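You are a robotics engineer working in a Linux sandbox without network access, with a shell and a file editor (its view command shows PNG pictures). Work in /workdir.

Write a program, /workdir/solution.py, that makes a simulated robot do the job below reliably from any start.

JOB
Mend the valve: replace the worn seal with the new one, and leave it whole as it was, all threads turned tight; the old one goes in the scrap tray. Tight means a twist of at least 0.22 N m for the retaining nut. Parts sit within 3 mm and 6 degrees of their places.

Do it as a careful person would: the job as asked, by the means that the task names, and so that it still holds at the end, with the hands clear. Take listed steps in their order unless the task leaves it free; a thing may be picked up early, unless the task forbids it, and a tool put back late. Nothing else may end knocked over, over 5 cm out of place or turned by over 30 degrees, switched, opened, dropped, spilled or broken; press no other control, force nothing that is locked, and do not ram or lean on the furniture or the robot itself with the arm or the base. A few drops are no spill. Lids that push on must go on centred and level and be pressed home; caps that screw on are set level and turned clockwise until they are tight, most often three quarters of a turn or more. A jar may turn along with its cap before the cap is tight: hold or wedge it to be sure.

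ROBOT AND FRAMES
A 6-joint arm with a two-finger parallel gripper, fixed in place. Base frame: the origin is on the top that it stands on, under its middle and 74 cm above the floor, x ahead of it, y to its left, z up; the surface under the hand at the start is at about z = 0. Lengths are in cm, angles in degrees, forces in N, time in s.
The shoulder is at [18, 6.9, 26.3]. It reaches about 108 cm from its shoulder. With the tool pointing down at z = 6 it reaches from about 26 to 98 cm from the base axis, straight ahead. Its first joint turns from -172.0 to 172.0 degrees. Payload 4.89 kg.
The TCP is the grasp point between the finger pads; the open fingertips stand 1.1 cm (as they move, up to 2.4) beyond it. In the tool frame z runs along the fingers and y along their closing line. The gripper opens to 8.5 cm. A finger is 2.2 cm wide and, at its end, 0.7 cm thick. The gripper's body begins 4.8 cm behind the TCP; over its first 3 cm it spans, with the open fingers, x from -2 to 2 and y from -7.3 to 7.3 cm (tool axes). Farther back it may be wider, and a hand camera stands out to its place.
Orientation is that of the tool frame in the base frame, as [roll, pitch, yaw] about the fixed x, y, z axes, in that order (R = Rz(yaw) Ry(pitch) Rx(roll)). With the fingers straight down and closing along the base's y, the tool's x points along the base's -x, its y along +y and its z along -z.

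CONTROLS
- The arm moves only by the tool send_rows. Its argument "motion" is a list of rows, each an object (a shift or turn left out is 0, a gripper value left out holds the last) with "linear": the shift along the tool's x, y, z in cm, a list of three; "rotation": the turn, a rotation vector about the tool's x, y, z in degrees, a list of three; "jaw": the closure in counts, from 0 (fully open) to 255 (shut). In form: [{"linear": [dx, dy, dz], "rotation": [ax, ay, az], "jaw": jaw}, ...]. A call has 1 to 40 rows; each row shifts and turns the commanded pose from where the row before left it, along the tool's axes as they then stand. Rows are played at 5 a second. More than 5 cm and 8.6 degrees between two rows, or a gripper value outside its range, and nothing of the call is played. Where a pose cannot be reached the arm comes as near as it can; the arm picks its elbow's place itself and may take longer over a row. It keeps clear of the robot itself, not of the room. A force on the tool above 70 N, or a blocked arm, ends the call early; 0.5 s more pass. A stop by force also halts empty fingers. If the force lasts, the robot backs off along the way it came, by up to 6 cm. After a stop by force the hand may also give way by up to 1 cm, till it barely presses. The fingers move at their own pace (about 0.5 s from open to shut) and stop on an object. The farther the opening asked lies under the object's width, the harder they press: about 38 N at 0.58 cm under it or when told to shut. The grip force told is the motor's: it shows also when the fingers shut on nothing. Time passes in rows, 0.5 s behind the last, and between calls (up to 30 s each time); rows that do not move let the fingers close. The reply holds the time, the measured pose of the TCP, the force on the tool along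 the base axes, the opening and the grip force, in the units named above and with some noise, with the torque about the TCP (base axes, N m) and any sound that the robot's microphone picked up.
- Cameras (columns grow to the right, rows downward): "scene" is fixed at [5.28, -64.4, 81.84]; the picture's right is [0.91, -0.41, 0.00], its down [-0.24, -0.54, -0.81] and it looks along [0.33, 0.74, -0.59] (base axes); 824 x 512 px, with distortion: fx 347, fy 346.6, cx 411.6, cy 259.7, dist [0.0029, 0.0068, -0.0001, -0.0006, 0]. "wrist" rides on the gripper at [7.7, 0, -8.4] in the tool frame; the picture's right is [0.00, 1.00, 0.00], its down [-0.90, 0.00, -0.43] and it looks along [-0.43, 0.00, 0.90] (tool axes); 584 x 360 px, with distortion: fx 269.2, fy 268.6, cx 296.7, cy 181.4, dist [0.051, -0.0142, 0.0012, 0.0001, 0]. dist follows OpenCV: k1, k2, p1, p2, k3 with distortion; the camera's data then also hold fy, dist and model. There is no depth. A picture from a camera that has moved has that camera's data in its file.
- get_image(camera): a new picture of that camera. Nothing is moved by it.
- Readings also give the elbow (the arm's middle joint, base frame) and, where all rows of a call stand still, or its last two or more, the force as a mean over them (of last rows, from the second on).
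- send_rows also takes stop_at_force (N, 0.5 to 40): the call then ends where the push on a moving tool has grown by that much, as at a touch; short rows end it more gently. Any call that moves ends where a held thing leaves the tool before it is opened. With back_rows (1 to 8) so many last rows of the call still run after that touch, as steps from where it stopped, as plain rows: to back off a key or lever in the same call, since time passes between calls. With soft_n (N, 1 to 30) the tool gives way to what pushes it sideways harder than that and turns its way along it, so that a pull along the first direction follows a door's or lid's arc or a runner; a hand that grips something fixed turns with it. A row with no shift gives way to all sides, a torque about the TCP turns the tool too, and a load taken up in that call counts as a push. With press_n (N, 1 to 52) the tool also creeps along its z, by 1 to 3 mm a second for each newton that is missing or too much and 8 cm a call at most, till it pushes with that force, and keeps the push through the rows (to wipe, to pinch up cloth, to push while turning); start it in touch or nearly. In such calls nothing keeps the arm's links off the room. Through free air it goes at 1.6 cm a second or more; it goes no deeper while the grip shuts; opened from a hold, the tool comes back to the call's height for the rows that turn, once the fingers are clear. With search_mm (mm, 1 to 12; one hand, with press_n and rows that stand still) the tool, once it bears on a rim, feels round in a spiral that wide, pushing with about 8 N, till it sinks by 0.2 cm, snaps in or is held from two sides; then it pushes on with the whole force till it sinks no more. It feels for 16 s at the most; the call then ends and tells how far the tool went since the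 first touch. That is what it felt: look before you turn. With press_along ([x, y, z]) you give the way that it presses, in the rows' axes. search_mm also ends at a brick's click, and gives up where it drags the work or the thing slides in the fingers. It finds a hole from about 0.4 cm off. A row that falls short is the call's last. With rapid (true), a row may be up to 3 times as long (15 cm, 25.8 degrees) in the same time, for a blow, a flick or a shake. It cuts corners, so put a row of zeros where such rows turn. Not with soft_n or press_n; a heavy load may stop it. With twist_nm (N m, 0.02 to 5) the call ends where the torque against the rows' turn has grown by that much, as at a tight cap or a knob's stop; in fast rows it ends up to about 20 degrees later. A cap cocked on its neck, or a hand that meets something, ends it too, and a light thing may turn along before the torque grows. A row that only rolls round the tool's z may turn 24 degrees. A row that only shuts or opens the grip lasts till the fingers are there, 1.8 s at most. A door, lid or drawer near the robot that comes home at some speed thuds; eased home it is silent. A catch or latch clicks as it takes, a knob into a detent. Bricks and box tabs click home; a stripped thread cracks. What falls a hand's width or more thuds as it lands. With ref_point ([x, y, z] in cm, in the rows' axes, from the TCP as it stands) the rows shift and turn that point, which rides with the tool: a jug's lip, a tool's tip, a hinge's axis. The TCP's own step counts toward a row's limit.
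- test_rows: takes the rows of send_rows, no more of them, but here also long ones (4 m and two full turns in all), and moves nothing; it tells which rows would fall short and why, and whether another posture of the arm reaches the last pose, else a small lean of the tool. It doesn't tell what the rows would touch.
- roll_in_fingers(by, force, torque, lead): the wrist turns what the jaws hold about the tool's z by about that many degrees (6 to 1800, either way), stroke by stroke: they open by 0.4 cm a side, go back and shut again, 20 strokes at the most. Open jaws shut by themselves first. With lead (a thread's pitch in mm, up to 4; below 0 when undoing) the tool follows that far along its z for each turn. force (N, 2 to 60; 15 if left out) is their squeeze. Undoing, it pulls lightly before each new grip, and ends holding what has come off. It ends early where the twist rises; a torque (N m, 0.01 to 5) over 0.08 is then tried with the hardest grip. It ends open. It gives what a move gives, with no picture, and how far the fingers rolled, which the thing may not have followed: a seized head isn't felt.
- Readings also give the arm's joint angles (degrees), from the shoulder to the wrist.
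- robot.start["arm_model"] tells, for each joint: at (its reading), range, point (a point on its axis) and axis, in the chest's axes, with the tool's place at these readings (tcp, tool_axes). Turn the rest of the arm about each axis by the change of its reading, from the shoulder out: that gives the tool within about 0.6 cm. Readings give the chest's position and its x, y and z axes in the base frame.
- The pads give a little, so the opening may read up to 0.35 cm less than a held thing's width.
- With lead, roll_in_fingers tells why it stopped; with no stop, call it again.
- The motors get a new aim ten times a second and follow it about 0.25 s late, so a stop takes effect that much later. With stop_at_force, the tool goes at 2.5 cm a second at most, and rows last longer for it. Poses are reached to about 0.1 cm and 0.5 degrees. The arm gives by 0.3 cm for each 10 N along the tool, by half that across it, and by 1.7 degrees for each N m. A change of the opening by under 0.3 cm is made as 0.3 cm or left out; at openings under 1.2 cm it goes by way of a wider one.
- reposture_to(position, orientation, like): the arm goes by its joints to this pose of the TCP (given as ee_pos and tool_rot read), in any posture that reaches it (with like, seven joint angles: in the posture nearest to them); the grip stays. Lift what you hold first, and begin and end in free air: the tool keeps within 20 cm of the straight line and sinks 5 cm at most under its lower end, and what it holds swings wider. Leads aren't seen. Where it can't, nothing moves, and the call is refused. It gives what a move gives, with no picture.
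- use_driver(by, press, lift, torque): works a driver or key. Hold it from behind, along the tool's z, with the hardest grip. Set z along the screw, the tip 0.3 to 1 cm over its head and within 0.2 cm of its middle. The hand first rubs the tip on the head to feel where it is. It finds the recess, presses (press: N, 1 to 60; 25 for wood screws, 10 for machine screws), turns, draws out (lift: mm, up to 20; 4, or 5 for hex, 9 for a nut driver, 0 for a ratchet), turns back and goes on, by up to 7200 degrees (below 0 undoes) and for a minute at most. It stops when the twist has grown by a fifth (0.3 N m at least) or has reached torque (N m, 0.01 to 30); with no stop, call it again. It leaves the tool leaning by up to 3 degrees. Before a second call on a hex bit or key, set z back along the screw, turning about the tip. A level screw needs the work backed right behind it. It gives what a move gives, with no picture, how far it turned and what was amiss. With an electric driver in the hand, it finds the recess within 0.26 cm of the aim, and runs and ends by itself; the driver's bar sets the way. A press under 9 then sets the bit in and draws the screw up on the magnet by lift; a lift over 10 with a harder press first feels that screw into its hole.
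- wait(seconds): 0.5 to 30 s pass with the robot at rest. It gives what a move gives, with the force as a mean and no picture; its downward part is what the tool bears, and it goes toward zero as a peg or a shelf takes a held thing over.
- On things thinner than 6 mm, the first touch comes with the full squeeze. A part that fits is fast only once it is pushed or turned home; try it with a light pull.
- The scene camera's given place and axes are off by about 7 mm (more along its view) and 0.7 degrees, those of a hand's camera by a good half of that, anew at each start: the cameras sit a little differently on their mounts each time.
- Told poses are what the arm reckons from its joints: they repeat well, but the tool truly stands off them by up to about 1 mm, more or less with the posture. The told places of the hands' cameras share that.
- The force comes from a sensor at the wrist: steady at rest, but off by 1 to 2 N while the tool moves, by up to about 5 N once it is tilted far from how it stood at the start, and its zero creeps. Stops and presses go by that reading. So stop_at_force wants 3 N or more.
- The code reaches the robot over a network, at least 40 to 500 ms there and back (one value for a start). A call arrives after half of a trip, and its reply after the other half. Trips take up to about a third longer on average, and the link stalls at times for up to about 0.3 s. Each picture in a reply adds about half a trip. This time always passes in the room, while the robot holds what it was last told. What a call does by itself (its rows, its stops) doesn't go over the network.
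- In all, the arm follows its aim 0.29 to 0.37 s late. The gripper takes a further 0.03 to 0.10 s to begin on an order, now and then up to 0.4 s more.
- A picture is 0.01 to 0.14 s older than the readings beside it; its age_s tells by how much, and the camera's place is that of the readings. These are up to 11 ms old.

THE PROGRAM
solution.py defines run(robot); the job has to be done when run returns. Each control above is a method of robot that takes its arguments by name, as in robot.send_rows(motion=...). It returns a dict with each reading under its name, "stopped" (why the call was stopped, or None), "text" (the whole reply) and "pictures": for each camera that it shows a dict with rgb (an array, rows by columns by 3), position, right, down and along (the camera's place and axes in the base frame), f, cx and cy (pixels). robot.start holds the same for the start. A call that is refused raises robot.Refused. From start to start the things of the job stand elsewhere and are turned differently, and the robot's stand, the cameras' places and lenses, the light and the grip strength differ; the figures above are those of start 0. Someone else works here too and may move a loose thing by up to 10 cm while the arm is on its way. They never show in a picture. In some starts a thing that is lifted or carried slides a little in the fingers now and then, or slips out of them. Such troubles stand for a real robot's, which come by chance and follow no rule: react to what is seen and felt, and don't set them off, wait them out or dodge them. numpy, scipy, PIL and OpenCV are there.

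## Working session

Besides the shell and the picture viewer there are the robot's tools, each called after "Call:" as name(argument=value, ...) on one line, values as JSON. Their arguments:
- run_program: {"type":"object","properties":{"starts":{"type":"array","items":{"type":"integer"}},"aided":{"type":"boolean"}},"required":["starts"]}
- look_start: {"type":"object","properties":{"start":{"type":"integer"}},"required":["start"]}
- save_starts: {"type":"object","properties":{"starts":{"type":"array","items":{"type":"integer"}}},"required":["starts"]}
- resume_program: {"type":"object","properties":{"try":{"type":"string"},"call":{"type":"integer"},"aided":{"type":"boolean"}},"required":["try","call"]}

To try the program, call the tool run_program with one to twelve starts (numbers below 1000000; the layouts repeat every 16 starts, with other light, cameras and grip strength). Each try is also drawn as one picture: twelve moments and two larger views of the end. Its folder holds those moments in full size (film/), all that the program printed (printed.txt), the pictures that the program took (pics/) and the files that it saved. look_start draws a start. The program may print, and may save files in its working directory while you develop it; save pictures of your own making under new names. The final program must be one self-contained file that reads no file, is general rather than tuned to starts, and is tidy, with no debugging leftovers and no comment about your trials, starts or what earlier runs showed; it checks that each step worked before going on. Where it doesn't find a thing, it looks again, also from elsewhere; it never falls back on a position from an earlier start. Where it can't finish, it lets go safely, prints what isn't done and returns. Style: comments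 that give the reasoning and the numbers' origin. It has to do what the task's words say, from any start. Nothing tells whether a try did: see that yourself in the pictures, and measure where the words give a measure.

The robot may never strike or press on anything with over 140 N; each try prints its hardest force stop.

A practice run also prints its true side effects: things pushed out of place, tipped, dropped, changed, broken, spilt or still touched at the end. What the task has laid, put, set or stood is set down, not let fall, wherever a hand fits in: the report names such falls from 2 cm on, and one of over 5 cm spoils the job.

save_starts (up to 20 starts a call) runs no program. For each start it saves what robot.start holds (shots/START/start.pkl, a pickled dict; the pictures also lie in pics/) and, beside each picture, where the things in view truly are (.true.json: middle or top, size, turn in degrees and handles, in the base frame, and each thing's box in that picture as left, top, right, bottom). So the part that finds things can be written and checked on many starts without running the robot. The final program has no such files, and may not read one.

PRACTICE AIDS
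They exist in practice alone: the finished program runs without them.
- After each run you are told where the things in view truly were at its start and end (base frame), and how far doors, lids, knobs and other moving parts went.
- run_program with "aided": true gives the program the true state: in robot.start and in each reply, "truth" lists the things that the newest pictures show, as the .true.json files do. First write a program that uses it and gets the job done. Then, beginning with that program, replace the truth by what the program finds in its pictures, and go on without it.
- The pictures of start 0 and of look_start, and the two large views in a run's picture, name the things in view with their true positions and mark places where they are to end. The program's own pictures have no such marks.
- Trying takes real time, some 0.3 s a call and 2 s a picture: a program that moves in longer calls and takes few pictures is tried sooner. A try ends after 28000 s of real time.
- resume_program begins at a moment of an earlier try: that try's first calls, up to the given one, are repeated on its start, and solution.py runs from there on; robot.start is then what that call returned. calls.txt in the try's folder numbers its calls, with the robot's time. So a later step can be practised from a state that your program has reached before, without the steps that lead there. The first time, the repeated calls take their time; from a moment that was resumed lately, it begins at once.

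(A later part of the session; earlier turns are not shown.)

```bash
cd /workdir; ls; wc -l main.py; sed -n 1,420p main.py
```

```text
aided.py
body.py
btn.png
cal.pkl
cal0.py
crops.py
data.py
dev.py
drop.py
ds.py
e1.py
e2.py
e3.py
e4.py
e5.py
e6.py
e7.py
ed.py
geo.py
hold.pkl
last.sh
lib0.py
log.txt
m4.npy
main.py
main_v1.py
main_v2.py
main_v3.py
main_v4.py
main_v5.py
mk.sh
off.py
pics
pr.py
rep.py
rep2.py
runs
sheet.py
shots
side.py
solution.py
start0
t1.py
t10.py
t11.py
t12.py
t13.py
t14.py
t15.py
t16.py
t17.py
t18.py
t19.py
t2.py
t20.py
t21.py
t22.py
t23.py
t24.py
t3.py
t4.py
t5.py
t6.py
t7.py
t8.py
t9.py
tmp.png
up.py
v
vis.py
1583 main.py
"""Replaces the worn seal of a flush valve.

The valve is a stem on a bolted plate. From below it carries the seal, the piston, the float, the retaining nut
and the flush button. The robot takes these off from the top, parks them on bare table, lays the worn seal in the
scrap tray and builds the valve up again on the new seal.

All things are found by laying their outlines on the edges in the wrist camera's pictures. Lengths are in cm,
angles in degrees, forces in N; the table is at z = 0.
"""
from contextlib import suppress
from dataclasses import dataclass
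from functools import partial
from itertools import product

import cv2
import numpy as np
from scipy.ndimage import map_coordinates
from scipy.spatial import ConvexHull
from scipy.spatial.transform import Rotation


class Mishap(Exception):
    """A step went wrong in a way that a fresh attempt may mend."""


class Lost(Mishap):
    """The part has got away."""


class OutOfReach(Mishap):
    """The arm has no way to the place."""


class GiveUp(Exception):
    """The job cannot go on."""


# ---------------------------------------------------------------- geometry

UP = np.array([0.0, 0.0, 1.0])


def heading(degrees):
    """Level unit vector(s) at that angle from the base's x axis."""
    a = np.radians(degrees)
    return np.stack([np.cos(a), np.sin(a), np.zeros_like(a)], -1)


def azimuth(vector):
    return np.degrees(np.arctan2(vector[1], vector[0]))


def wrap(degrees):
    return (degrees + 180) % 360 - 180


def level(points):
    return np.asarray(points, float) * [1, 1, 0]


def apart(a, b):
    """Level distance."""
    return np.linalg.norm(level(a - b), axis=-1)


def circle(radius, z, count=16):
    return radius * heading(np.arange(count) * 360.0 / count) + z * UP


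def grid(middle, half, step):
    """Points of a level square, as a list."""
    line = np.arange(-half, half + step / 2, step)
    x, y = np.meshgrid(line, line)
    return level(middle) + np.stack([x.ravel(), y.ravel(), np.zeros(x.size)], -1)


def turn(vector):
    """Rotation matrix of a rotation vector."""
    return Rotation.from_rotvec(vector, degrees=True).as_matrix()


def tool_axes(yaw, tilt):
    """The fingers close level, and point down but for a tilt toward `yaw`; the camera is on the side behind."""
    return turn(yaw * UP) @ np.diag([-1.0, 1.0, -1.0]) @ turn([0, -tilt, 0])


@dataclass
class Pose:
    """A frame: its origin and its axes as columns. A part's origin is the middle of its foot."""
    origin: np.ndarray
    axes: np.ndarray

    @property
    def lean(self):
        return np.degrees(np.arccos(np.clip(self.axes[2, 2], -1, 1)))

    @property
    def stands(self):
        """Whether it is upright on the bare table, as far as a fit can tell."""
        return self.lean < 8 and self.origin[2] < 0.25

    def outward(self, points):
        return self.origin + points @ self.axes.T

    def inward(self, points):
        return (points - self.origin) @ np.linalg.inv(self.axes).T

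    def carries(self, other):
        return Pose(self.outward(other.origin), self.axes @ other.axes)

    def sees(self, other):
        return Pose(self.inward(other.origin), np.linalg.inv(self.axes) @ other.axes)


def leaning(lean, toward):
    """The rotation that leans the vertical over toward a heading."""
    return turn(lean * heading(toward + 90))


def upright(origin, yaw=0.0):
    return Pose(np.array(origin, float), turn(yaw * UP))


# ---------------------------------------------------------------- shapes

class Turned:
    """A solid of revolution. Its profile lists (radius, height) from the bore at its foot outward, up and in.

    `creases` numbers the corners that show even within the outline, as those between chrome faces do.
    """

    def __init__(self, *profile, creases=()):
        self.profile = np.array(profile, float)
        self.creases = creases
        self.radius, self.height = self.profile.max(0)
        self.middle = self.height / 2 * UP

    def lift(self, lean):
        """The height of its middle over the ground that it rests on at that lean."""
        a = np.radians(lean)
        return ((self.profile - self.middle[1:]) @ [abs(np.sin(a)), -np.cos(a)]).max()

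    def lowest(self, pose):
        return pose.outward(self.middle)[2] - self.lift(pose.lean)

    def posed(self, middle, axes):
        return Pose(middle - axes @ self.middle, axes)

    def radius_at(self, z):
        radii, heights = self.profile[1:-1].T
        return np.interp(z, heights, radii, left=0, right=0)

    def wall_points(self):
        """Points in the wall: seen from any side, they fall inside the outline."""
        return np.vstack([circle(0.5 * (self.radius_at(z) + 1.2), z, 12) for z in np.array([0.2, 0.6, 0.9]) * self.height])

    def hides(self, points, eye):
        """Which points have the solid between them and the eye."""
        rays = eye - points
        rays /= np.linalg.norm(rays, axis=1, keepdims=True)
        probes = points[:, None] + np.geomspace(0.3, 25, 24)[:, None] * rays[:, None]
        return (np.hypot(probes[..., 0], probes[..., 1]) < self.radius_at(probes[..., 2]) - 0.06).any(1)

    def edges(self, eye):
        """Points and tangents of the outline as the eye sees it, and of the rims of the bore."""
        angles = np.arange(0, 360, 7.5)
        out, along = heading(angles), heading(angles + 90)
        corners = self.profile
        faces = np.roll(corners, -1, 0) - corners
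        normals = faces[:, ::-1] * [1, -1]
        facing = normals[:, :1] * (out @ eye - corners[:, :1]) + normals[:, 1:] * (eye[2] - corners[:, 1:]) > 0
        points, tangents = [], []
        for i, (r, z) in enumerate(corners):
            # A rim is outline where one of its two faces is turned to the eye and the other away.
            seen = facing[0] if i == 0 else facing[i - 1] if i == len(corners) - 1 else facing[i] != facing[i - 1]
            if i in self.creases:
                seen = facing[i] | facing[i - 1]
            points.append((r * out + z * UP)[seen])
            tangents.append(along[seen])
            # A wall is outline where its normal is square to the line of sight.
            if faces[i, 1] > 0.35:
                cosine = (r - normals[i, 1] * (eye[2] - z) / normals[i, 0]) / max(np.hypot(*eye[:2]), 1e-6)
                for side in (-1, 1) if abs(cosine) < 1 else ():
                    limb = heading(azimuth(eye) + side * np.degrees(np.arccos(cosine)))
                    wall = faces[i, 0] * limb + faces[i, 1] * UP
                    count = int(np.ceil(np.linalg.norm(wall) / 0.35))
                    points.append(r * limb + z * UP + (np.arange(count)[:, None] + 0.5) / count * wall)
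                    tangents.append(np.tile(wall, (count, 1)))
        points, tangents = np.vstack(points), np.vstack(tangents)
        seen = ~self.hides(points, eye)
        return points[seen], tangents[seen]


class Square:
    """The straight stretches of a level square rim, and the solid that stands in its middle, if any."""

    def __init__(self, half, z, core=None):
        self.core = core
        stretch = np.linspace(-0.75, 0.75, 16)[:, None] * half
        sides = (0, 90, 180, 270)
        self.points = np.vstack([half * heading(side) + stretch * heading(side + 90) + z * UP for side in sides])
        self.tangents = np.repeat([heading(side + 90) for side in sides], len(stretch), 0)

    def edges(self, eye):
        if self.core is None:
            return self.points, self.tangents
        seen = ~self.core.hides(self.points, eye)
        points, tangents = self.core.edges(eye)
        return np.vstack([self.points[seen], points]), np.vstack([self.tangents[seen], tangents])


@dataclass(eq=False)
class Part:
    name: str
    shape: Turned
    colour: str
    seat: float    # height of its foot in the whole valve
    width: float   # where the fingers take it
    tilt: float    # of the hand that takes it
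    rise: float    # of the TCP over its foot
    back: float    # of the TCP behind its axis
    support: float   # the least share of its outline that has to show; less for black rubber and chrome

    def grasp(self, foot, yaw):
        """The TCP's place for taking the part where it stands upright."""
        return foot + self.rise * UP - self.back * heading(yaw)


# The sizes are the parts' own, measured in pictures. Button and nut sit at the top of the stem and are taken from
# above. The others are taken with the hand tilted by 45 degrees and a little behind the axis: so the stem passes
# the gripper's body by 1.3 cm, and the camera stays off the table. A seal is taken by its hub, above the flange.
SEAL = Turned((1.12, 0), (2.85, 0.03), (2.86, 0.42), (1.77, 0.42), (1.77, 1.6), (1.12, 1.6))
WORN_SEAL = Part('worn seal', SEAL, 'black', 5.0, 3.6, 45, 3.0, 0.83, 0.5)
NEW_SEAL = Part('new seal', SEAL, 'red', 5.0, 3.6, 45, 3.0, 0.83, 0.55)
PISTON = Part('piston', Turned((1.14, 0), (2.9, 0), (2.9, 0.5), (2.72, 0.5), (2.7, 4.3), (2.1, 5.2), (1.14, 5.2)),
              'plain', 6.6, 5.4, 45, 3.4, 0.4, 0.64)
FLOAT = Part('float', Turned((1.14, 0), (2.6, 0), (2.9, 0.3), (2.9, 3.2), (2.5, 3.6), (1.14, 3.6)),
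             'blue', 11.8, 5.8, 45, 2.4, 0.4, 0.7)
NUT = Part('retaining nut', Turned((1.15, 0), (2.38, 0), (2.4, 1.5), (1.6, 2.66), (1.15, 2.66)),
           'plain', 15.4, 4.8, 0, 2.5, 0, 0.7)
BUTTON = Part('flush button', Turned((0.63, 0), (1.15, 0), (1.85, 0.75), (2.0, 1.3), (2.2, 1.35), (2.2, 2.0), (1.9, 2.5),
                                     (1.88, 2.5), creases=(1, 2, 5)),
              'plain', 18.8, 4.4, 0, 2.9, 0, 0.52)

# The whole valve over its plate: gasket, seat and piston, float, nut, stem, button.
STACK = Turned((0.1, 0.8), (4.36, 0.8), (4.36, 0.9), (2.7, 0.9), (2.7, 11.85), (2.9, 12.2), (2.9, 15.0), (2.4, 15.4),
               (2.4, 17.1), (1.6, 18.15), (1.1, 18.15), (1.1, 18.8), (1.6, 18.8), (1.9, 19.7), (2.2, 20.0),
               (2.2, 20.9), (1.87, 21.3), (1.85, 21.3))
VALVE = Square(7.02, 0.68, STACK)
TRAY = Square(5.5, 2.2)
TRAY_FLOOR = 0.4
STEM_TOP = 20.05    # the end of the pin that takes the button
THREAD_TOP = 18.0   # from here up the stem narrows to that pin, which leads a bore on from 0.5 cm off

# ---------------------------------------------------------------- pictures

# `red` and `blue` are the logarithms of R/G and B/G less those of the table, which takes out the camera's colour
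# cast and all shading; `light` is the logarithm of the brightness over that of the surroundings. In (red, blue),
# grey things are near (-0.1, 0.2), the float (-0.6, 0.55), the new seal (0.9, 0.05) and the tray (0.3, -0.45).
# A sheen or strong light takes up to half off these three.
COLOURS = {
    'table': lambda red, blue, light: (np.hypot(red, blue) < 0.09) & (light > -0.7),
    'grey': lambda red, blue, light: (blue - 0.5 * red > 0.12) & (blue - red < 0.6) & (red < 0.1),
    'blue': lambda red, blue, light: (blue - red > 0.5) & (red < -0.2),
    'red': lambda red, blue, light: (red > 0.32) & (blue > -0.2),
    'orange': lambda red, blue, light: (red > 0.11) & (red < 0.5) & (blue < -0.06),
    'black': lambda red, blue, light: (light < -0.5) & (np.hypot(red, blue) < 0.4),
    # White, grey or chrome, which mirrors whatever is over it: anything but table or a strong colour.
    'plain': lambda red, blue, light: ((np.hypot(red, blue) > 0.09) | (abs(light) > 0.35)) & (abs(blue - red) < 0.6),
}

# The wrist camera in the tool's frame, as the robot's description gives it.
WRIST_CAMERA = Pose(np.array([7.7, 0, -8.4]), np.array([[0, 1, 0], [-0.904, 0, -0.427], [-0.427, 0, 0.904]]).T)


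def finger_reach(opening):
    """How far the fingertips stand beyond the TCP: they swing forward as they close."""
    return np.interp(opening, [0, 3.6, 5.8, 8.5], [2.4, 2.27, 1.9, 1.1])


class Camera:
    """What is learnt about a camera: how it sits off its told pose (cm, degrees), and the table's tint in it."""

    def __init__(self):
        self.mount = np.zeros(6)
        self.tint = np.array([0.06, -0.19])


class View:
    """One picture. Given the gripper's opening, it is the wrist camera's, and the fingers are masked out."""

    def __init__(self, picture, camera, opening=None):
        self.camera = camera
        u, _, vt = np.linalg.svd(np.array([picture[key] for key in ('right', 'down', 'along')], float).T)
        self.told = Pose(np.array(picture['position'], float), u @ vt)
        self.focal = np.array([picture['f'], picture.get('fy', picture['f'])])
        self.centre = np.array([picture['cx'], picture['cy']])
        self.dist = picture.get('dist', [0] * 5)

        rgb = cv2.GaussianBlur(np.asarray(picture['rgb'], np.float32), (0, 0), 0.8)
        r, g, b = cv2.split(rgb)
        # Brightness counts less than colour, so that shadows make weak edges.
        self.contrast = np.dstack([0.2 * (r + g + b), r - g, b - g])
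        r, g, b = cv2.split(np.log(cv2.GaussianBlur(rgb, (0, 0), 0.8) + 6))
        self.tint = np.dstack([r - g, b - g])
        light = (r + g + b) / 3
        self.light = light - cv2.medianBlur((light * 40).astype(np.uint8), 75) / np.float32(40)
        self.unmasked = np.ones(light.shape, np.uint8)
        if opening is not None:
            self.mask_fingers(opening)

    def mask_fingers(self, opening):
        tip, half = finger_reach(opening), opening / 2
        pad = [(x, half + y, z) for x in (-1.25, 1.25) for y in (-0.15, 1.0) for z in (tip + 0.2, tip - 4)]
        link = [(x, half + y, z) for x in (-2, 2) for y, z in ((0.4, tip - 3.5), (1.8, tip - 2), (-0.5, -5), (5, -5.5))]
        for corners in (pad, link):
            for side in (1, -1):
                pixels, _ = self.project(self.told.outward(WRIST_CAMERA.inward(np.array(corners) * [1, side, 1])))
                cv2.fillConvexPoly(self.unmasked, cv2.convexHull(pixels.round().astype(np.int32)), 0)

    def eye(self, mount=None):
        mount = self.camera.mount if mount is None else mount
        return self.told.carries(Pose(mount[:3], turn(mount[3:])))

    def project(self, points, mount=None):
        """The points' pixels (OpenCV's lens model), and which of them are in sight."""
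        own = self.eye(mount).inward(points)
        x, y = (np.clip(own[..., k] / np.maximum(own[..., 2], 0.1), -1.6, 1.6) for k in (0, 1))
        k1, k2, p1, p2, k3 = self.dist
        rr = x * x + y * y
        scale = 1 + rr * (k1 + rr * (k2 + rr * k3))
        pixels = self.centre + self.focal * np.stack([x * scale + 2 * p1 * x * y + p2 * (rr + 2 * x * x),
                                                      y * scale + 2 * p2 * x * y + p1 * (rr + 2 * y * y)], -1)
        inside = (own[..., 2] > 1) & (pixels > 3).all(-1) & (pixels < np.array(self.light.shape[::-1]) - 4).all(-1)
        return pixels, inside & (self.pick(self.unmasked, pixels) > 0)

    @staticmethod
    def pick(image, pixels):
        columns = np.clip(pixels[..., 0].round().astype(int), 0, image.shape[1] - 1)
        rows = np.clip(pixels[..., 1].round().astype(int), 0, image.shape[0] - 1)
        return image[rows, columns]

    def shows(self, colour, points, table=None):
        """Which points show the colour, and which are in sight at all."""
        pixels, seen = self.project(points)
        tint = self.pick(self.tint, pixels) - (self.camera.tint if table is None else table)
        return COLOURS[colour](tint[..., 0], tint[..., 1], self.pick(self.light, pixels)) & seen, seen

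    def share(self, colour, points, table=None):
        """The share of each set of points that shows the colour; less, if much of the set is out of sight."""
        matches, seen = self.shows(colour, points, table)
        return matches.sum(-1) / np.maximum(seen.sum(-1), 0.6 * seen.shape[-1])

    def tint_at(self, points):
        return np.median(self.pick(self.tint, self.project(points)[0]), axis=-2)

    def outline(self, shape, pose):
        """The shape's edge points in its own frame, their pixels, the normals there, and which are in sight."""
        points, tangents = shape.edges(pose.inward(self.eye().origin))
        pixels, seen = self.project(pose.outward(points))
        along = self.project(pose.outward(points + 0.01 * tangents))[0] - pixels
        along /= np.maximum(np.linalg.norm(along, axis=1, keepdims=True), 1e-9)
        return points, pixels, along[:, ::-1] * [1, -1], seen

    def sharpness(self, shape, pose, shifts):
        """How sharp the outline is in the picture (0 to 1), for each shift of the pose."""
        points, _, normals, _ = self.outline(shape, pose)
        pixels, seen = self.project(pose.outward(points) + shifts[:, None])
        change = self.pick(self.contrast, pixels + 1.5 * normals) - self.pick(self.contrast, pixels - 1.5 * normals)
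        sharp = np.minimum(np.linalg.norm(change, axis=-1) / 20, 1) * seen
        return sharp.sum(1) / np.maximum(seen.sum(1), 0.6 * len(points))

    def news(self, earlier, colour, points):
        """Which points show the colour and have changed since an earlier view from here, and which are in sight."""
        now, before = (view.pick(view.contrast, view.project(points)[0]) for view in (self, earlier))
        matches, seen = self.shows(colour, points)
        return matches & (np.linalg.norm(now - before, axis=-1) > 10), seen

    def find_edges(self, pixels, normals, reach):
        """Looks across each expected edge, `reach` pixels to either side, for a sharp and near change of colour.

        Returns its strength (0 for none, up to 1) and its pixel. Grain makes changes of up to 4 levels.
        """
        steps = np.arange(-reach - 1.5, reach + 1.51, 0.5)
        line = pixels[:, None] + steps[:, None] * normals[:, None]
        band = line[:, :, None] + np.array([[-1], [0], [1]]) * (normals[:, ::-1] * [1, -1])[:, None, None]
        colours = np.stack([map_coordinates(channel, [band[..., 1], band[..., 0]], order=1, mode='nearest').mean(2)
                            for channel in np.moveaxis(self.contrast, -1, 0)], -1)
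        change = np.linalg.norm(colours[:, 4:] - colours[:, :-4], axis=-1)
        before, here, after, steps = change[:, :-2], change[:, 1:-1], change[:, 2:], steps[3:-3]
        peak = (here > before) & (here >= after) & (here > 4) & (self.pick(self.unmasked, line[:, 3:-3]) > 0)
        merit = peak * np.minimum(here, 30) * np.exp(-0.7 * (steps / reach) ** 2)
        best = np.arange(len(pixels)), merit.argmax(1)
        before, here, after = before[best], here[best], after[best]
        offsets = steps[best[1]] + 0.25 * (after - before) / np.maximum(2 * here - before - after, 1e-6)
        return peak[best] * np.minimum(here / 15, 1), pixels + offsets[:, None] * normals


def best_shift(views, shape, pose, shifts):
    """Of the shifts of the pose, the one with the sharpest outline: that sharpness and the new pose."""
    sharp = np.mean([view.sharpness(shape, pose, shifts) for view in views], 0)
    return sharp.max(), Pose(pose.origin + shifts[sharp.argmax()], pose.axes)


def freedom(shift=(0, 0, 0), rotation=(0, 0, 0), mount=(0,) * 6):
    """One way in which a fit may change things, as large as that change is likely to be."""
    return np.concatenate([shift, rotation, mount]).astype(float)


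SLIDE = [freedom(shift=(1, 0, 0)), freedom(shift=(0, 1, 0))]
SWIVEL = [freedom(rotation=10 * UP)]
MOUNT = [freedom(mount=0.3 * unit) for unit in np.eye(6)]   # about 0.3 cm and 0.3 degrees, by the description


def fit(views, shape, start, freedoms, reaches, pivot=0.0):
    """Lays the shape's outline on the edges in the views, in rounds of shrinking reach (pixels).

    The shape turns about the point at height `pivot` on its axis. With MOUNT among the freedoms, the camera's mount
    is corrected too. Returns the support, the share of the outline that lies on a clear edge, and the pose.
    """
```

```bash
cd /workdir; sed -n 420,800p main.py
```

```text
    """
    camera, freedoms = views[0].camera, np.array(freedoms)
    first_mount, amounts = camera.mount, np.zeros(len(freedoms))

    def state(amounts):
        change = amounts @ freedoms
        axes = turn(change[3:6]) @ start.axes
        return Pose(start.origin + change[:3] + pivot * (start.axes - axes)[:, 2], axes), first_mount + change[6:]

    def misses(amounts, matches):
        pose, mount = state(amounts)
        return np.concatenate([((view.project(pose.outward(points), mount)[0] - pixels) * normals).sum(1)
                               for view, points, pixels, normals in matches])

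    for reach in reaches:
        pose, camera.mount = state(amounts)
        matches, strengths, in_sight = [], [], 0
        for view in views:
            points, pixels, normals, seen = view.outline(shape, pose)
            strength, pixels = view.find_edges(pixels, normals, reach)
            found = seen & (strength > 0)
            matches.append((view, points[found], pixels[found], normals[found]))
            strengths.append(strength[found])
            in_sight += seen.sum()
        miss = misses(amounts, matches)
        slopes = np.stack([misses(amounts + 0.01 * unit, matches) - miss for unit in np.eye(len(amounts))], 1) / 0.01
        step = np.zeros(len(amounts))
        for _ in range(6):
            # Cauchy weights keep stray edges out; neighbouring points err alike, so four of them count as one.
            weighted = 0.25 * slopes.T / (1 + ((miss + slopes @ step) / max(0.6, reach / 4)) ** 2)
            step = -np.linalg.solve(weighted @ slopes + np.eye(len(amounts)), weighted @ miss + amounts)
        amounts = amounts + step
    pose, camera.mount = state(amounts)
    return np.concatenate(strengths) @ np.exp(-0.5 * misses(amounts, matches) ** 2) / max(in_sight, 30), pose


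def best_of(results):
    return max(results, key=lambda result: result[0], default=(0, None))


def best_few(results, count):
    return [pose for _, pose in sorted(results, key=lambda result: -result[0])[:count]]


def peaks(places, scores, count, floor, spacing):
    """The places with the best scores over the floor, no two of them closer than the spacing."""
    scores, found = np.array(scores, float), []
    while len(found) < count and len(scores) and scores.max() > floor:
        found.append(places[scores.argmax()])
        scores[apart(places, found[-1]) < spacing] = -np.inf
    return found


def blobs(view, colour, places, inner, outer, count):
    """Places where the inner points show the colour and the outer ones do not."""
    places = places[view.shows(colour, places + inner[0])[0] | view.shows(colour, places + inner[len(inner) // 2])[0]]
    scores = view.share(colour, places[:, None] + inner) - view.share(colour, places[:, None] + outer)
    return peaks(places, scores, count, 0.15, 0.7 * np.hypot(*outer[0, :2]))


ROUND_PLATE = circle(11, 0, 24)   # just outside the corners of the valve's plate


def valve_guesses(view, middle, half):
    """Places where a blue ring stands over a grey plate on evenly tinted ground."""
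    places = grid(middle, half, 0.7)
    blue = view.share('blue', places[:, None] + circle(2.6, FLOAT.seat + 2.4, 12))
    places, blue = places[blue > 0.2, None], blue[blue > 0.2]
    if not len(places):
        return []
    table = view.tint_at(places + ROUND_PLATE)[:, None]
    scores = blue * view.share('grey', places + circle(6, 0.7), table) * view.share('table', places + ROUND_PLATE, table)
    return peaks(places[:, 0], scores, 5, 0.1, 6)


def fit_square(view, shape, place):
    starts = [best_shift([view], shape, upright(place, yaw), grid(0 * UP, 2, 0.2)) for yaw in range(0, 90, 5)]
    return best_of(fit([view], shape, start, SLIDE + SWIVEL, (5, 3, 2)) for start in best_few(starts, 3))


def spot_valve(views, middle, half):
    """The valve's pose, or None. Blue bins and the arm's own blue caps match no more than 0.4 of its outline."""
    support, pose = best_of(fit_square(view, VALVE, place) for view in views for place in valve_guesses(view, middle, half))
    return pose if support > 0.5 else None


def spot_tray(view, middle, half):
    """The pose of the scrap tray, or None. The leaflet's prints and wooden things have no such rim."""
    inner = np.vstack([circle(2.5, 1), circle(4.5, 1)])
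    support, pose = best_of(fit_square(view, TRAY, place)
                            for place in blobs(view, 'orange', grid(middle, half, 0.7), inner, circle(9, 1), 2))
    if support > 0.45 and view.share('orange', pose.origin + circle(4.3, 1)) > 0.6:
        return pose
    return None


def spot_part(view, part, places):
    """The support and pose of the best match for the part at the places on the table."""
    shape, results = part.shape, []
    inner = np.vstack([circle(1.6, 0.7 * shape.height, 12), circle(2.2, 0.6 * shape.height, 12)])
    for place in blobs(view, part.colour, places, inner, circle(4.5, 0.5 * shape.height), 6):
        _, start = best_shift([view], shape, upright(place), grid(0 * UP, 1.4, 0.2))
        support, pose = fit([view], shape, start, SLIDE, (4, 2.5, 2))
        if coloured([view], part, pose) > 0.55:
            results.append((support, pose))
    return best_of(results)


def coloured(views, part, pose):
    return np.mean([view.share(part.colour, pose.outward(part.shape.wall_points())) for view in views])


def fit_on_stem(views, part, valve):
    """The support and pose of the best match for the part anywhere from its seat up the stem."""
    shifts, results = np.outer(np.arange(-5, 6) / 10, UP), []
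    for z in np.arange(part.seat, STEM_TOP + 0.5, 1.0):
        _, start = best_shift(views, part.shape, upright(valve + z * UP), shifts)
        results.append(fit(views, part.shape, start, [freedom(shift=0.3 * UP)], (3, 2)))
    return best_of(result for result in results if coloured(views, part, result[1]) > 0.5)


def right_way_up(views, pose):
    """Whether the button shows the face that the pose says. Only its foot has a dark socket; the outlines are alike."""
    def light(view, radius):
        ring = pose.outward(circle(radius, BUTTON.shape.height * (pose.lean < 90)))
        return np.median(view.pick(view.light, view.project(ring)[0]))
    return (np.median([light(view, 0.95) - light(view, 0.3) for view in views]) > 0.3) == (pose.lean > 90)


def fit_fallen(views, part, place, grounds):
    """The support and pose of the part near the place, resting in any way on ground at one of these heights."""
    shape, results = part.shape, []
    shifts = np.vstack([grid(0 * UP, 2, 0.2) + ground * UP for ground in grounds])
    for lean in (0, 20, 45, 90, 135, 160, 180):
        flat = lean % 180 == 0
        starts = [best_shift(views, shape, shape.posed(place + shape.lift(lean) * UP, leaning(lean, toward)), shifts)
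                  for toward in ([0] if flat else range(0, 360, 15))]
        for start in best_few(starts, 3):
            tumble = [] if flat else [freedom(rotation=10 * axis) for axis in start.axes.T[:2]]
            support, pose = fit(views, shape, start, SLIDE + [freedom(shift=0.2 * UP)] + tumble,
                                (4, 3, 2) if flat else (6, 4, 3, 2, 2), shape.height / 2)
            if part is BUTTON and abs(pose.lean - 90) > 60 and not right_way_up(views, pose):
                continue
            # A fit that is free to tumble always matches a little better, so lying flat gets a lead.
            if coloured(views, part, pose) > 0.5 and -0.35 < shape.lowest(pose) < max(grounds) + 0.35:
                results.append((support + 0.03 * flat, pose))
    return best_of(results)


# ---------------------------------------------------------------- the arm

TRAVEL_HEIGHT = 28   # the fingers, and what they hold, pass 3 cm over the whole valve
SHUT = 0.0           # an opening that gives the hardest grip
REST = {'linear': [0, 0, 0]}


def approach(yaw, tilt):
    """The offset from which the hand comes to the stem: from above, and 5 cm from behind if it is tilted."""
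    return 3 * UP - 5 * np.sign(tilt) * heading(yaw) if abs(tilt) > 10 else 7.5 * UP


@dataclass
class Hold:
    """A part in the fingers."""
    part: Part
    pose: Pose          # in the tool's frame
    width: float        # of the part between the fingers
    lean: float = 0.0   # toward the hand's yaw, at which it is to be set down

    @property
    def tilt(self):
        """The tilt of the hand that gives the part that lean."""
        x, _, z = self.pose.axes[:, 2]
        return wrap(np.degrees(np.arctan2(-x, -z)) - self.lean)

    def tcp(self, place, yaw):
        """The TCP's place when the part rests on that place."""
        shape = self.part.shape
        return place + shape.lift(self.lean) * UP - tool_axes(yaw, self.tilt) @ self.pose.outward(shape.middle)


def rightings(part, pose):
    """The ways to take a fallen part so that it can be set down nearer to upright: (cost, TCP, yaw, tilt, hold).

    The fingers close square to its axis, and it turns about their closing line as the hand's tilt changes. Over the
    table that tilt ranges from -65 degrees to 47, where the camera is lowest, so a part on its top needs two goes.
    """
    # The leans to set it down at, with their costs. By their shapes, the rigid parts rock upright from 49 degrees
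    # or less and a seal from 79; on its edge it does not stay. The worn seal may lie either way up.
    goals = {WORN_SEAL: {0: 0, 180: 0}, NEW_SEAL: {0: 0, 70: 6, 180: 14}}.get(part, {0: 0, 15: 1, 30: 2, 90: 6, 180: 14})
    shape, axis = part.shape, pose.axes[:, 2]
    middle = pose.outward(shape.middle)
    yaws = [yaw for yaw in azimuth(axis) + np.arange(0, 360, 15) if abs(axis @ heading(yaw + 90)) < 0.2]
    for yaw, tilt in product(yaws, (-45, -30, 0, 30, 45)):
        lean = np.degrees(np.arctan2(axis @ heading(yaw), axis[2]))
        within = [(cost, side * goal) for goal, cost in goals.items() for side in (1, -1)
                  if -66 < wrap(tilt + lean - side * goal) < 47]
        if not within:
            continue
        cost, goal = min(within)
        by_hub = shape is SEAL and goal == 0
        width = 2 * shape.radius if shape is SEAL and not by_hub else part.width
        # The pads' last 2 cm take it at its middle, or as much higher as keeps their corners off the ground, both
        # now and when it is set down, and off a seal's flange.
        offset = np.zeros(3)
        for resting, room in ((lean, 0.25), (goal, 0.6 if by_hub else 0.25)):
            up, a = leaning(lean - resting, yaw) @ UP, np.radians(tilt + lean - resting)
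            offset += up * max(0, np.cos(a) + 1.1 * abs(np.sin(a)) + room - shape.lift(resting) - offset @ up)
        axes = tool_axes(yaw, tilt)
        tool = Pose(middle + offset - (finger_reach(width) - 1) * axes[:, 2], axes)
        yield cost, tool.origin, yaw, tilt, Hold(part, tool.sees(shape.posed(middle, leaning(lean, yaw))), width, goal)


class Arm:
    """Moves in terms of the TCP's place, the hand's yaw and its tilt, always from the pose last measured."""

    def __init__(self, robot):
        self.robot = robot
        self.reply = robot.start
        self.first_joint = level(robot.start['arm_model']['point'][0])
        self.camera = Camera()
        self.obstacle = self.first_joint   # the valve, once it is found

    @property
    def tool(self):
        axes = Rotation.from_euler('xyz', self.reply['tool_rot'], degrees=True).as_matrix()
        return Pose(np.array(self.reply['ee_pos'], float), axes)

    @property
    def at(self):
        return self.tool.origin

    @property
    def yaw(self):
        # The last joint turns less than half a turn either way from the arm's own bearing.
        bearing = self.bearing(self.at)
        return bearing + wrap(azimuth(self.tool.axes[:, 1]) - 90 - bearing)

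    @property
    def tilt(self):
        along = self.tool.axes[:, 2]
        return np.degrees(np.arctan2(along @ heading(self.yaw), -along[2]))

    @property
    def opening(self):
        return self.reply['grip_width']

    @property
    def force(self):
        """The upward force on the tool."""
        return self.reply.get('mean force', self.reply['contact_force'])[2]

    def bearing(self, place):
        return azimuth(place - self.first_joint)

    def radius(self, place):
        return apart(place, self.first_joint)

    def polar(self, radius, bearing, z):
        return self.first_joint + radius * heading(bearing) + z * UP

    def stations(self, way, step, angle):
        """Even steps through the (place, yaw, tilt) of the way. They swing round the first joint, clear of the robot."""
        last = np.array([self.radius(self.at), self.bearing(self.at), self.at[2], self.yaw, self.tilt])
        for place, yaw, tilt in way:
            goal = np.array([self.radius(place), self.bearing(place), place[2], yaw, tilt])
            change = goal - last
            length = np.linalg.norm([change[0], np.radians(change[1]) * max(goal[0], last[0]), change[2]])
            count = int(max(length / step, np.hypot(*change[3:]) / angle)) + 1
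            for k in range(1, count + 1):
                between = last + change * k / count
                yield self.polar(*between[:3]), *between[3:]
            last = goal

    def rows(self, way, step, angle):
        poses = [self.tool] + [Pose(place, tool_axes(yaw, tilt)) for place, yaw, tilt in self.stations(way, step, angle)]
        return [{'linear': row.origin.tolist(), 'rotation': Rotation.from_matrix(row.axes).as_rotvec(degrees=True).tolist()}
                for row in map(Pose.sees, poses, poses[1:])]

    def can_reach(self, way):
        return 'every row is in reach' in self.robot.test_rows(motion=self.rows(way, 12, 30)[:40])['text']

    def play(self, rows, **stops):
        """Returns whether a force or a twist ended the rows early."""
        for first in range(0, len(rows), 40):
            self.reply = self.robot.send_rows(motion=rows[first:first + 40], **stops)
            if 'left the tool' in (self.reply['stopped'] or ''):
                raise Lost('it slipped out of the fingers')
            if self.reply['stopped']:
                return True
        return False

    def follow(self, way, step=3.0, **stops):
        """Goes along a way that should be free, and comes to rest for a sharp picture."""
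        # Rows count from the commanded pose. After a stop that is not the measured one, which takes a second go.
        for stretch in (way, way[-1:]):
            if self.play(self.rows(stretch, step, 7) + [REST], **stops):
                raise Mishap('the hand met something')
            if np.linalg.norm(self.at - way[-1][0]) < 0.6:
                return
        raise Mishap('the arm fell short')

    def go(self, place, step=3.0, **stops):
        self.follow([(place, self.yaw, self.tilt)], step, **stops)

    def way_to(self, place, yaw, tilt, nearest, wide):
        """Up, across and down.

        Near the base the raised arm would meet the robot's body; there it rises outward, to the `nearest` radius.
        The wide way turns the hand far enough out for the wrist to clear the upper arm.
        """
        def over(point):
            outward = self.polar(max(self.radius(point), nearest), self.bearing(point), 0)
            return (outward if apart(outward, self.obstacle) > 16 else level(point)) + max(point[2], TRAVEL_HEIGHT) * UP

        way = [(over(self.at), self.yaw, self.tilt), (over(place), yaw, tilt), (place, yaw, tilt)]
        if wide:
            far = self.polar(60, self.bearing(place), TRAVEL_HEIGHT + 8)
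            way[1:1] = [(far, self.yaw + self.bearing(place) - self.bearing(self.at), self.tilt), (far, yaw, tilt)]
        return way

    def reachable_way(self, place, yaw, tilt, onward=()):
        """A way to the place from whose end the `onward` places are in reach as well, or None."""
        radii = (0, 44) if min(self.radius(self.at), self.radius(place)) < 44 else (0,)
        ways = (self.way_to(place, yaw, tilt, nearest, wide) for nearest in radii for wide in (False, True))
        return next((way for way in ways if self.can_reach(way + [(point, yaw, tilt) for point in onward])), None)

    def travel(self, place, yaw, tilt):
        way = self.reachable_way(place, yaw, tilt)
        if way is None:
            raise OutOfReach('the arm cannot get there')
        self.follow(way)

    def shift(self, rise, step, **stops):
        """Straight up or down from the commanded pose, in touch or not. Returns whether a force stopped it."""
        count = int(abs(rise) / step) + 1
        return self.play([{'linear': (self.tool.axes.T @ UP * rise / count).tolist()}] * count + [REST] * 2, **stops)

    def jaws(self, opening):
        """The opening falls evenly from 8.52 cm at count 0 to nothing at 255."""
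        count = int(np.clip(round(255 * (1 - opening / 8.52)), 0, 255))
        self.reply = self.robot.send_rows(motion=[{'jaw': count}, REST, REST])

    def roll(self, **how):
        self.reply = self.robot.roll_in_fingers(**how)
        return self.reply['stopped'] or ''

    def look(self):
        return View(self.robot.get_image(camera='wrist')['pictures']['wrist'], self.camera, self.opening)

    def balls(self, place, yaw, tilt, opening):
        """Fingers, gripper, camera, wrist and forearm as balls: their middles and radii."""
        half = opening / 2
        fingers = [(0, half + 0.4, finger_reach(opening) - 0.8, 1.1), (0, half + 0.7, -1.5, 1.2),
                   (0, half + 1.8, -4, 1.7), (0, 4.5, -6.3, 2.6)]
        balls = np.array(fingers + [(x, -y, z, r) for x, y, z, r in fingers] + [
            (0, 0, -8, 3.5), (0, 0, -13, 4.2), (0, 0, -18, 4.2), (0, 0, -24.2, 5),
            (8.2, 0, -9.7, 1.9), (5, 0, -11, 2), (-4, 0, -10, 2.2)])
        tool = Pose(place, tool_axes(yaw, tilt))
        # By the arm's model the wrist is 24.2 cm behind the TCP and 13.4 cm left of the first joint's plane; the
        # next joint lies 10 cm nearer the base, square to the tool, and the forearm ends 12.7 cm right of that.
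        wrist = tool.outward(-24.2 * UP)
        left = heading(self.bearing(wrist) + 90 - np.degrees(np.arcsin(min(13.4 / self.radius(wrist), 1))))
        link = np.cross(left, tool.axes[:, 2])
        joint = wrist + 10 * link / max(np.linalg.norm(link), 1e-6)
        end = joint - 12.7 * left
        # Forearm (39.2 cm) and upper arm (42.5 cm) make a triangle with the line to the shoulder, 26.3 cm up.
        back = self.first_joint + 26.3 * UP - end
        span = np.linalg.norm(back)
        rise = np.degrees(np.arccos(np.clip((39.2 ** 2 + span ** 2 - 42.5 ** 2) / (2 * 39.2 * span), -1, 1)))
        forearm = end + np.outer([0, 7, 14, 21], turn(rise * left) @ back / span)
        return np.vstack([tool.outward(balls[:, :3]), joint, forearm]), np.append(balls[:, 3], [5, 5, 4.5, 4.5, 4.5])


# ---------------------------------------------------------------- the table

class Table:
    """What is known of the work place."""

    def __init__(self, valve, views):
        self.valve = valve
```

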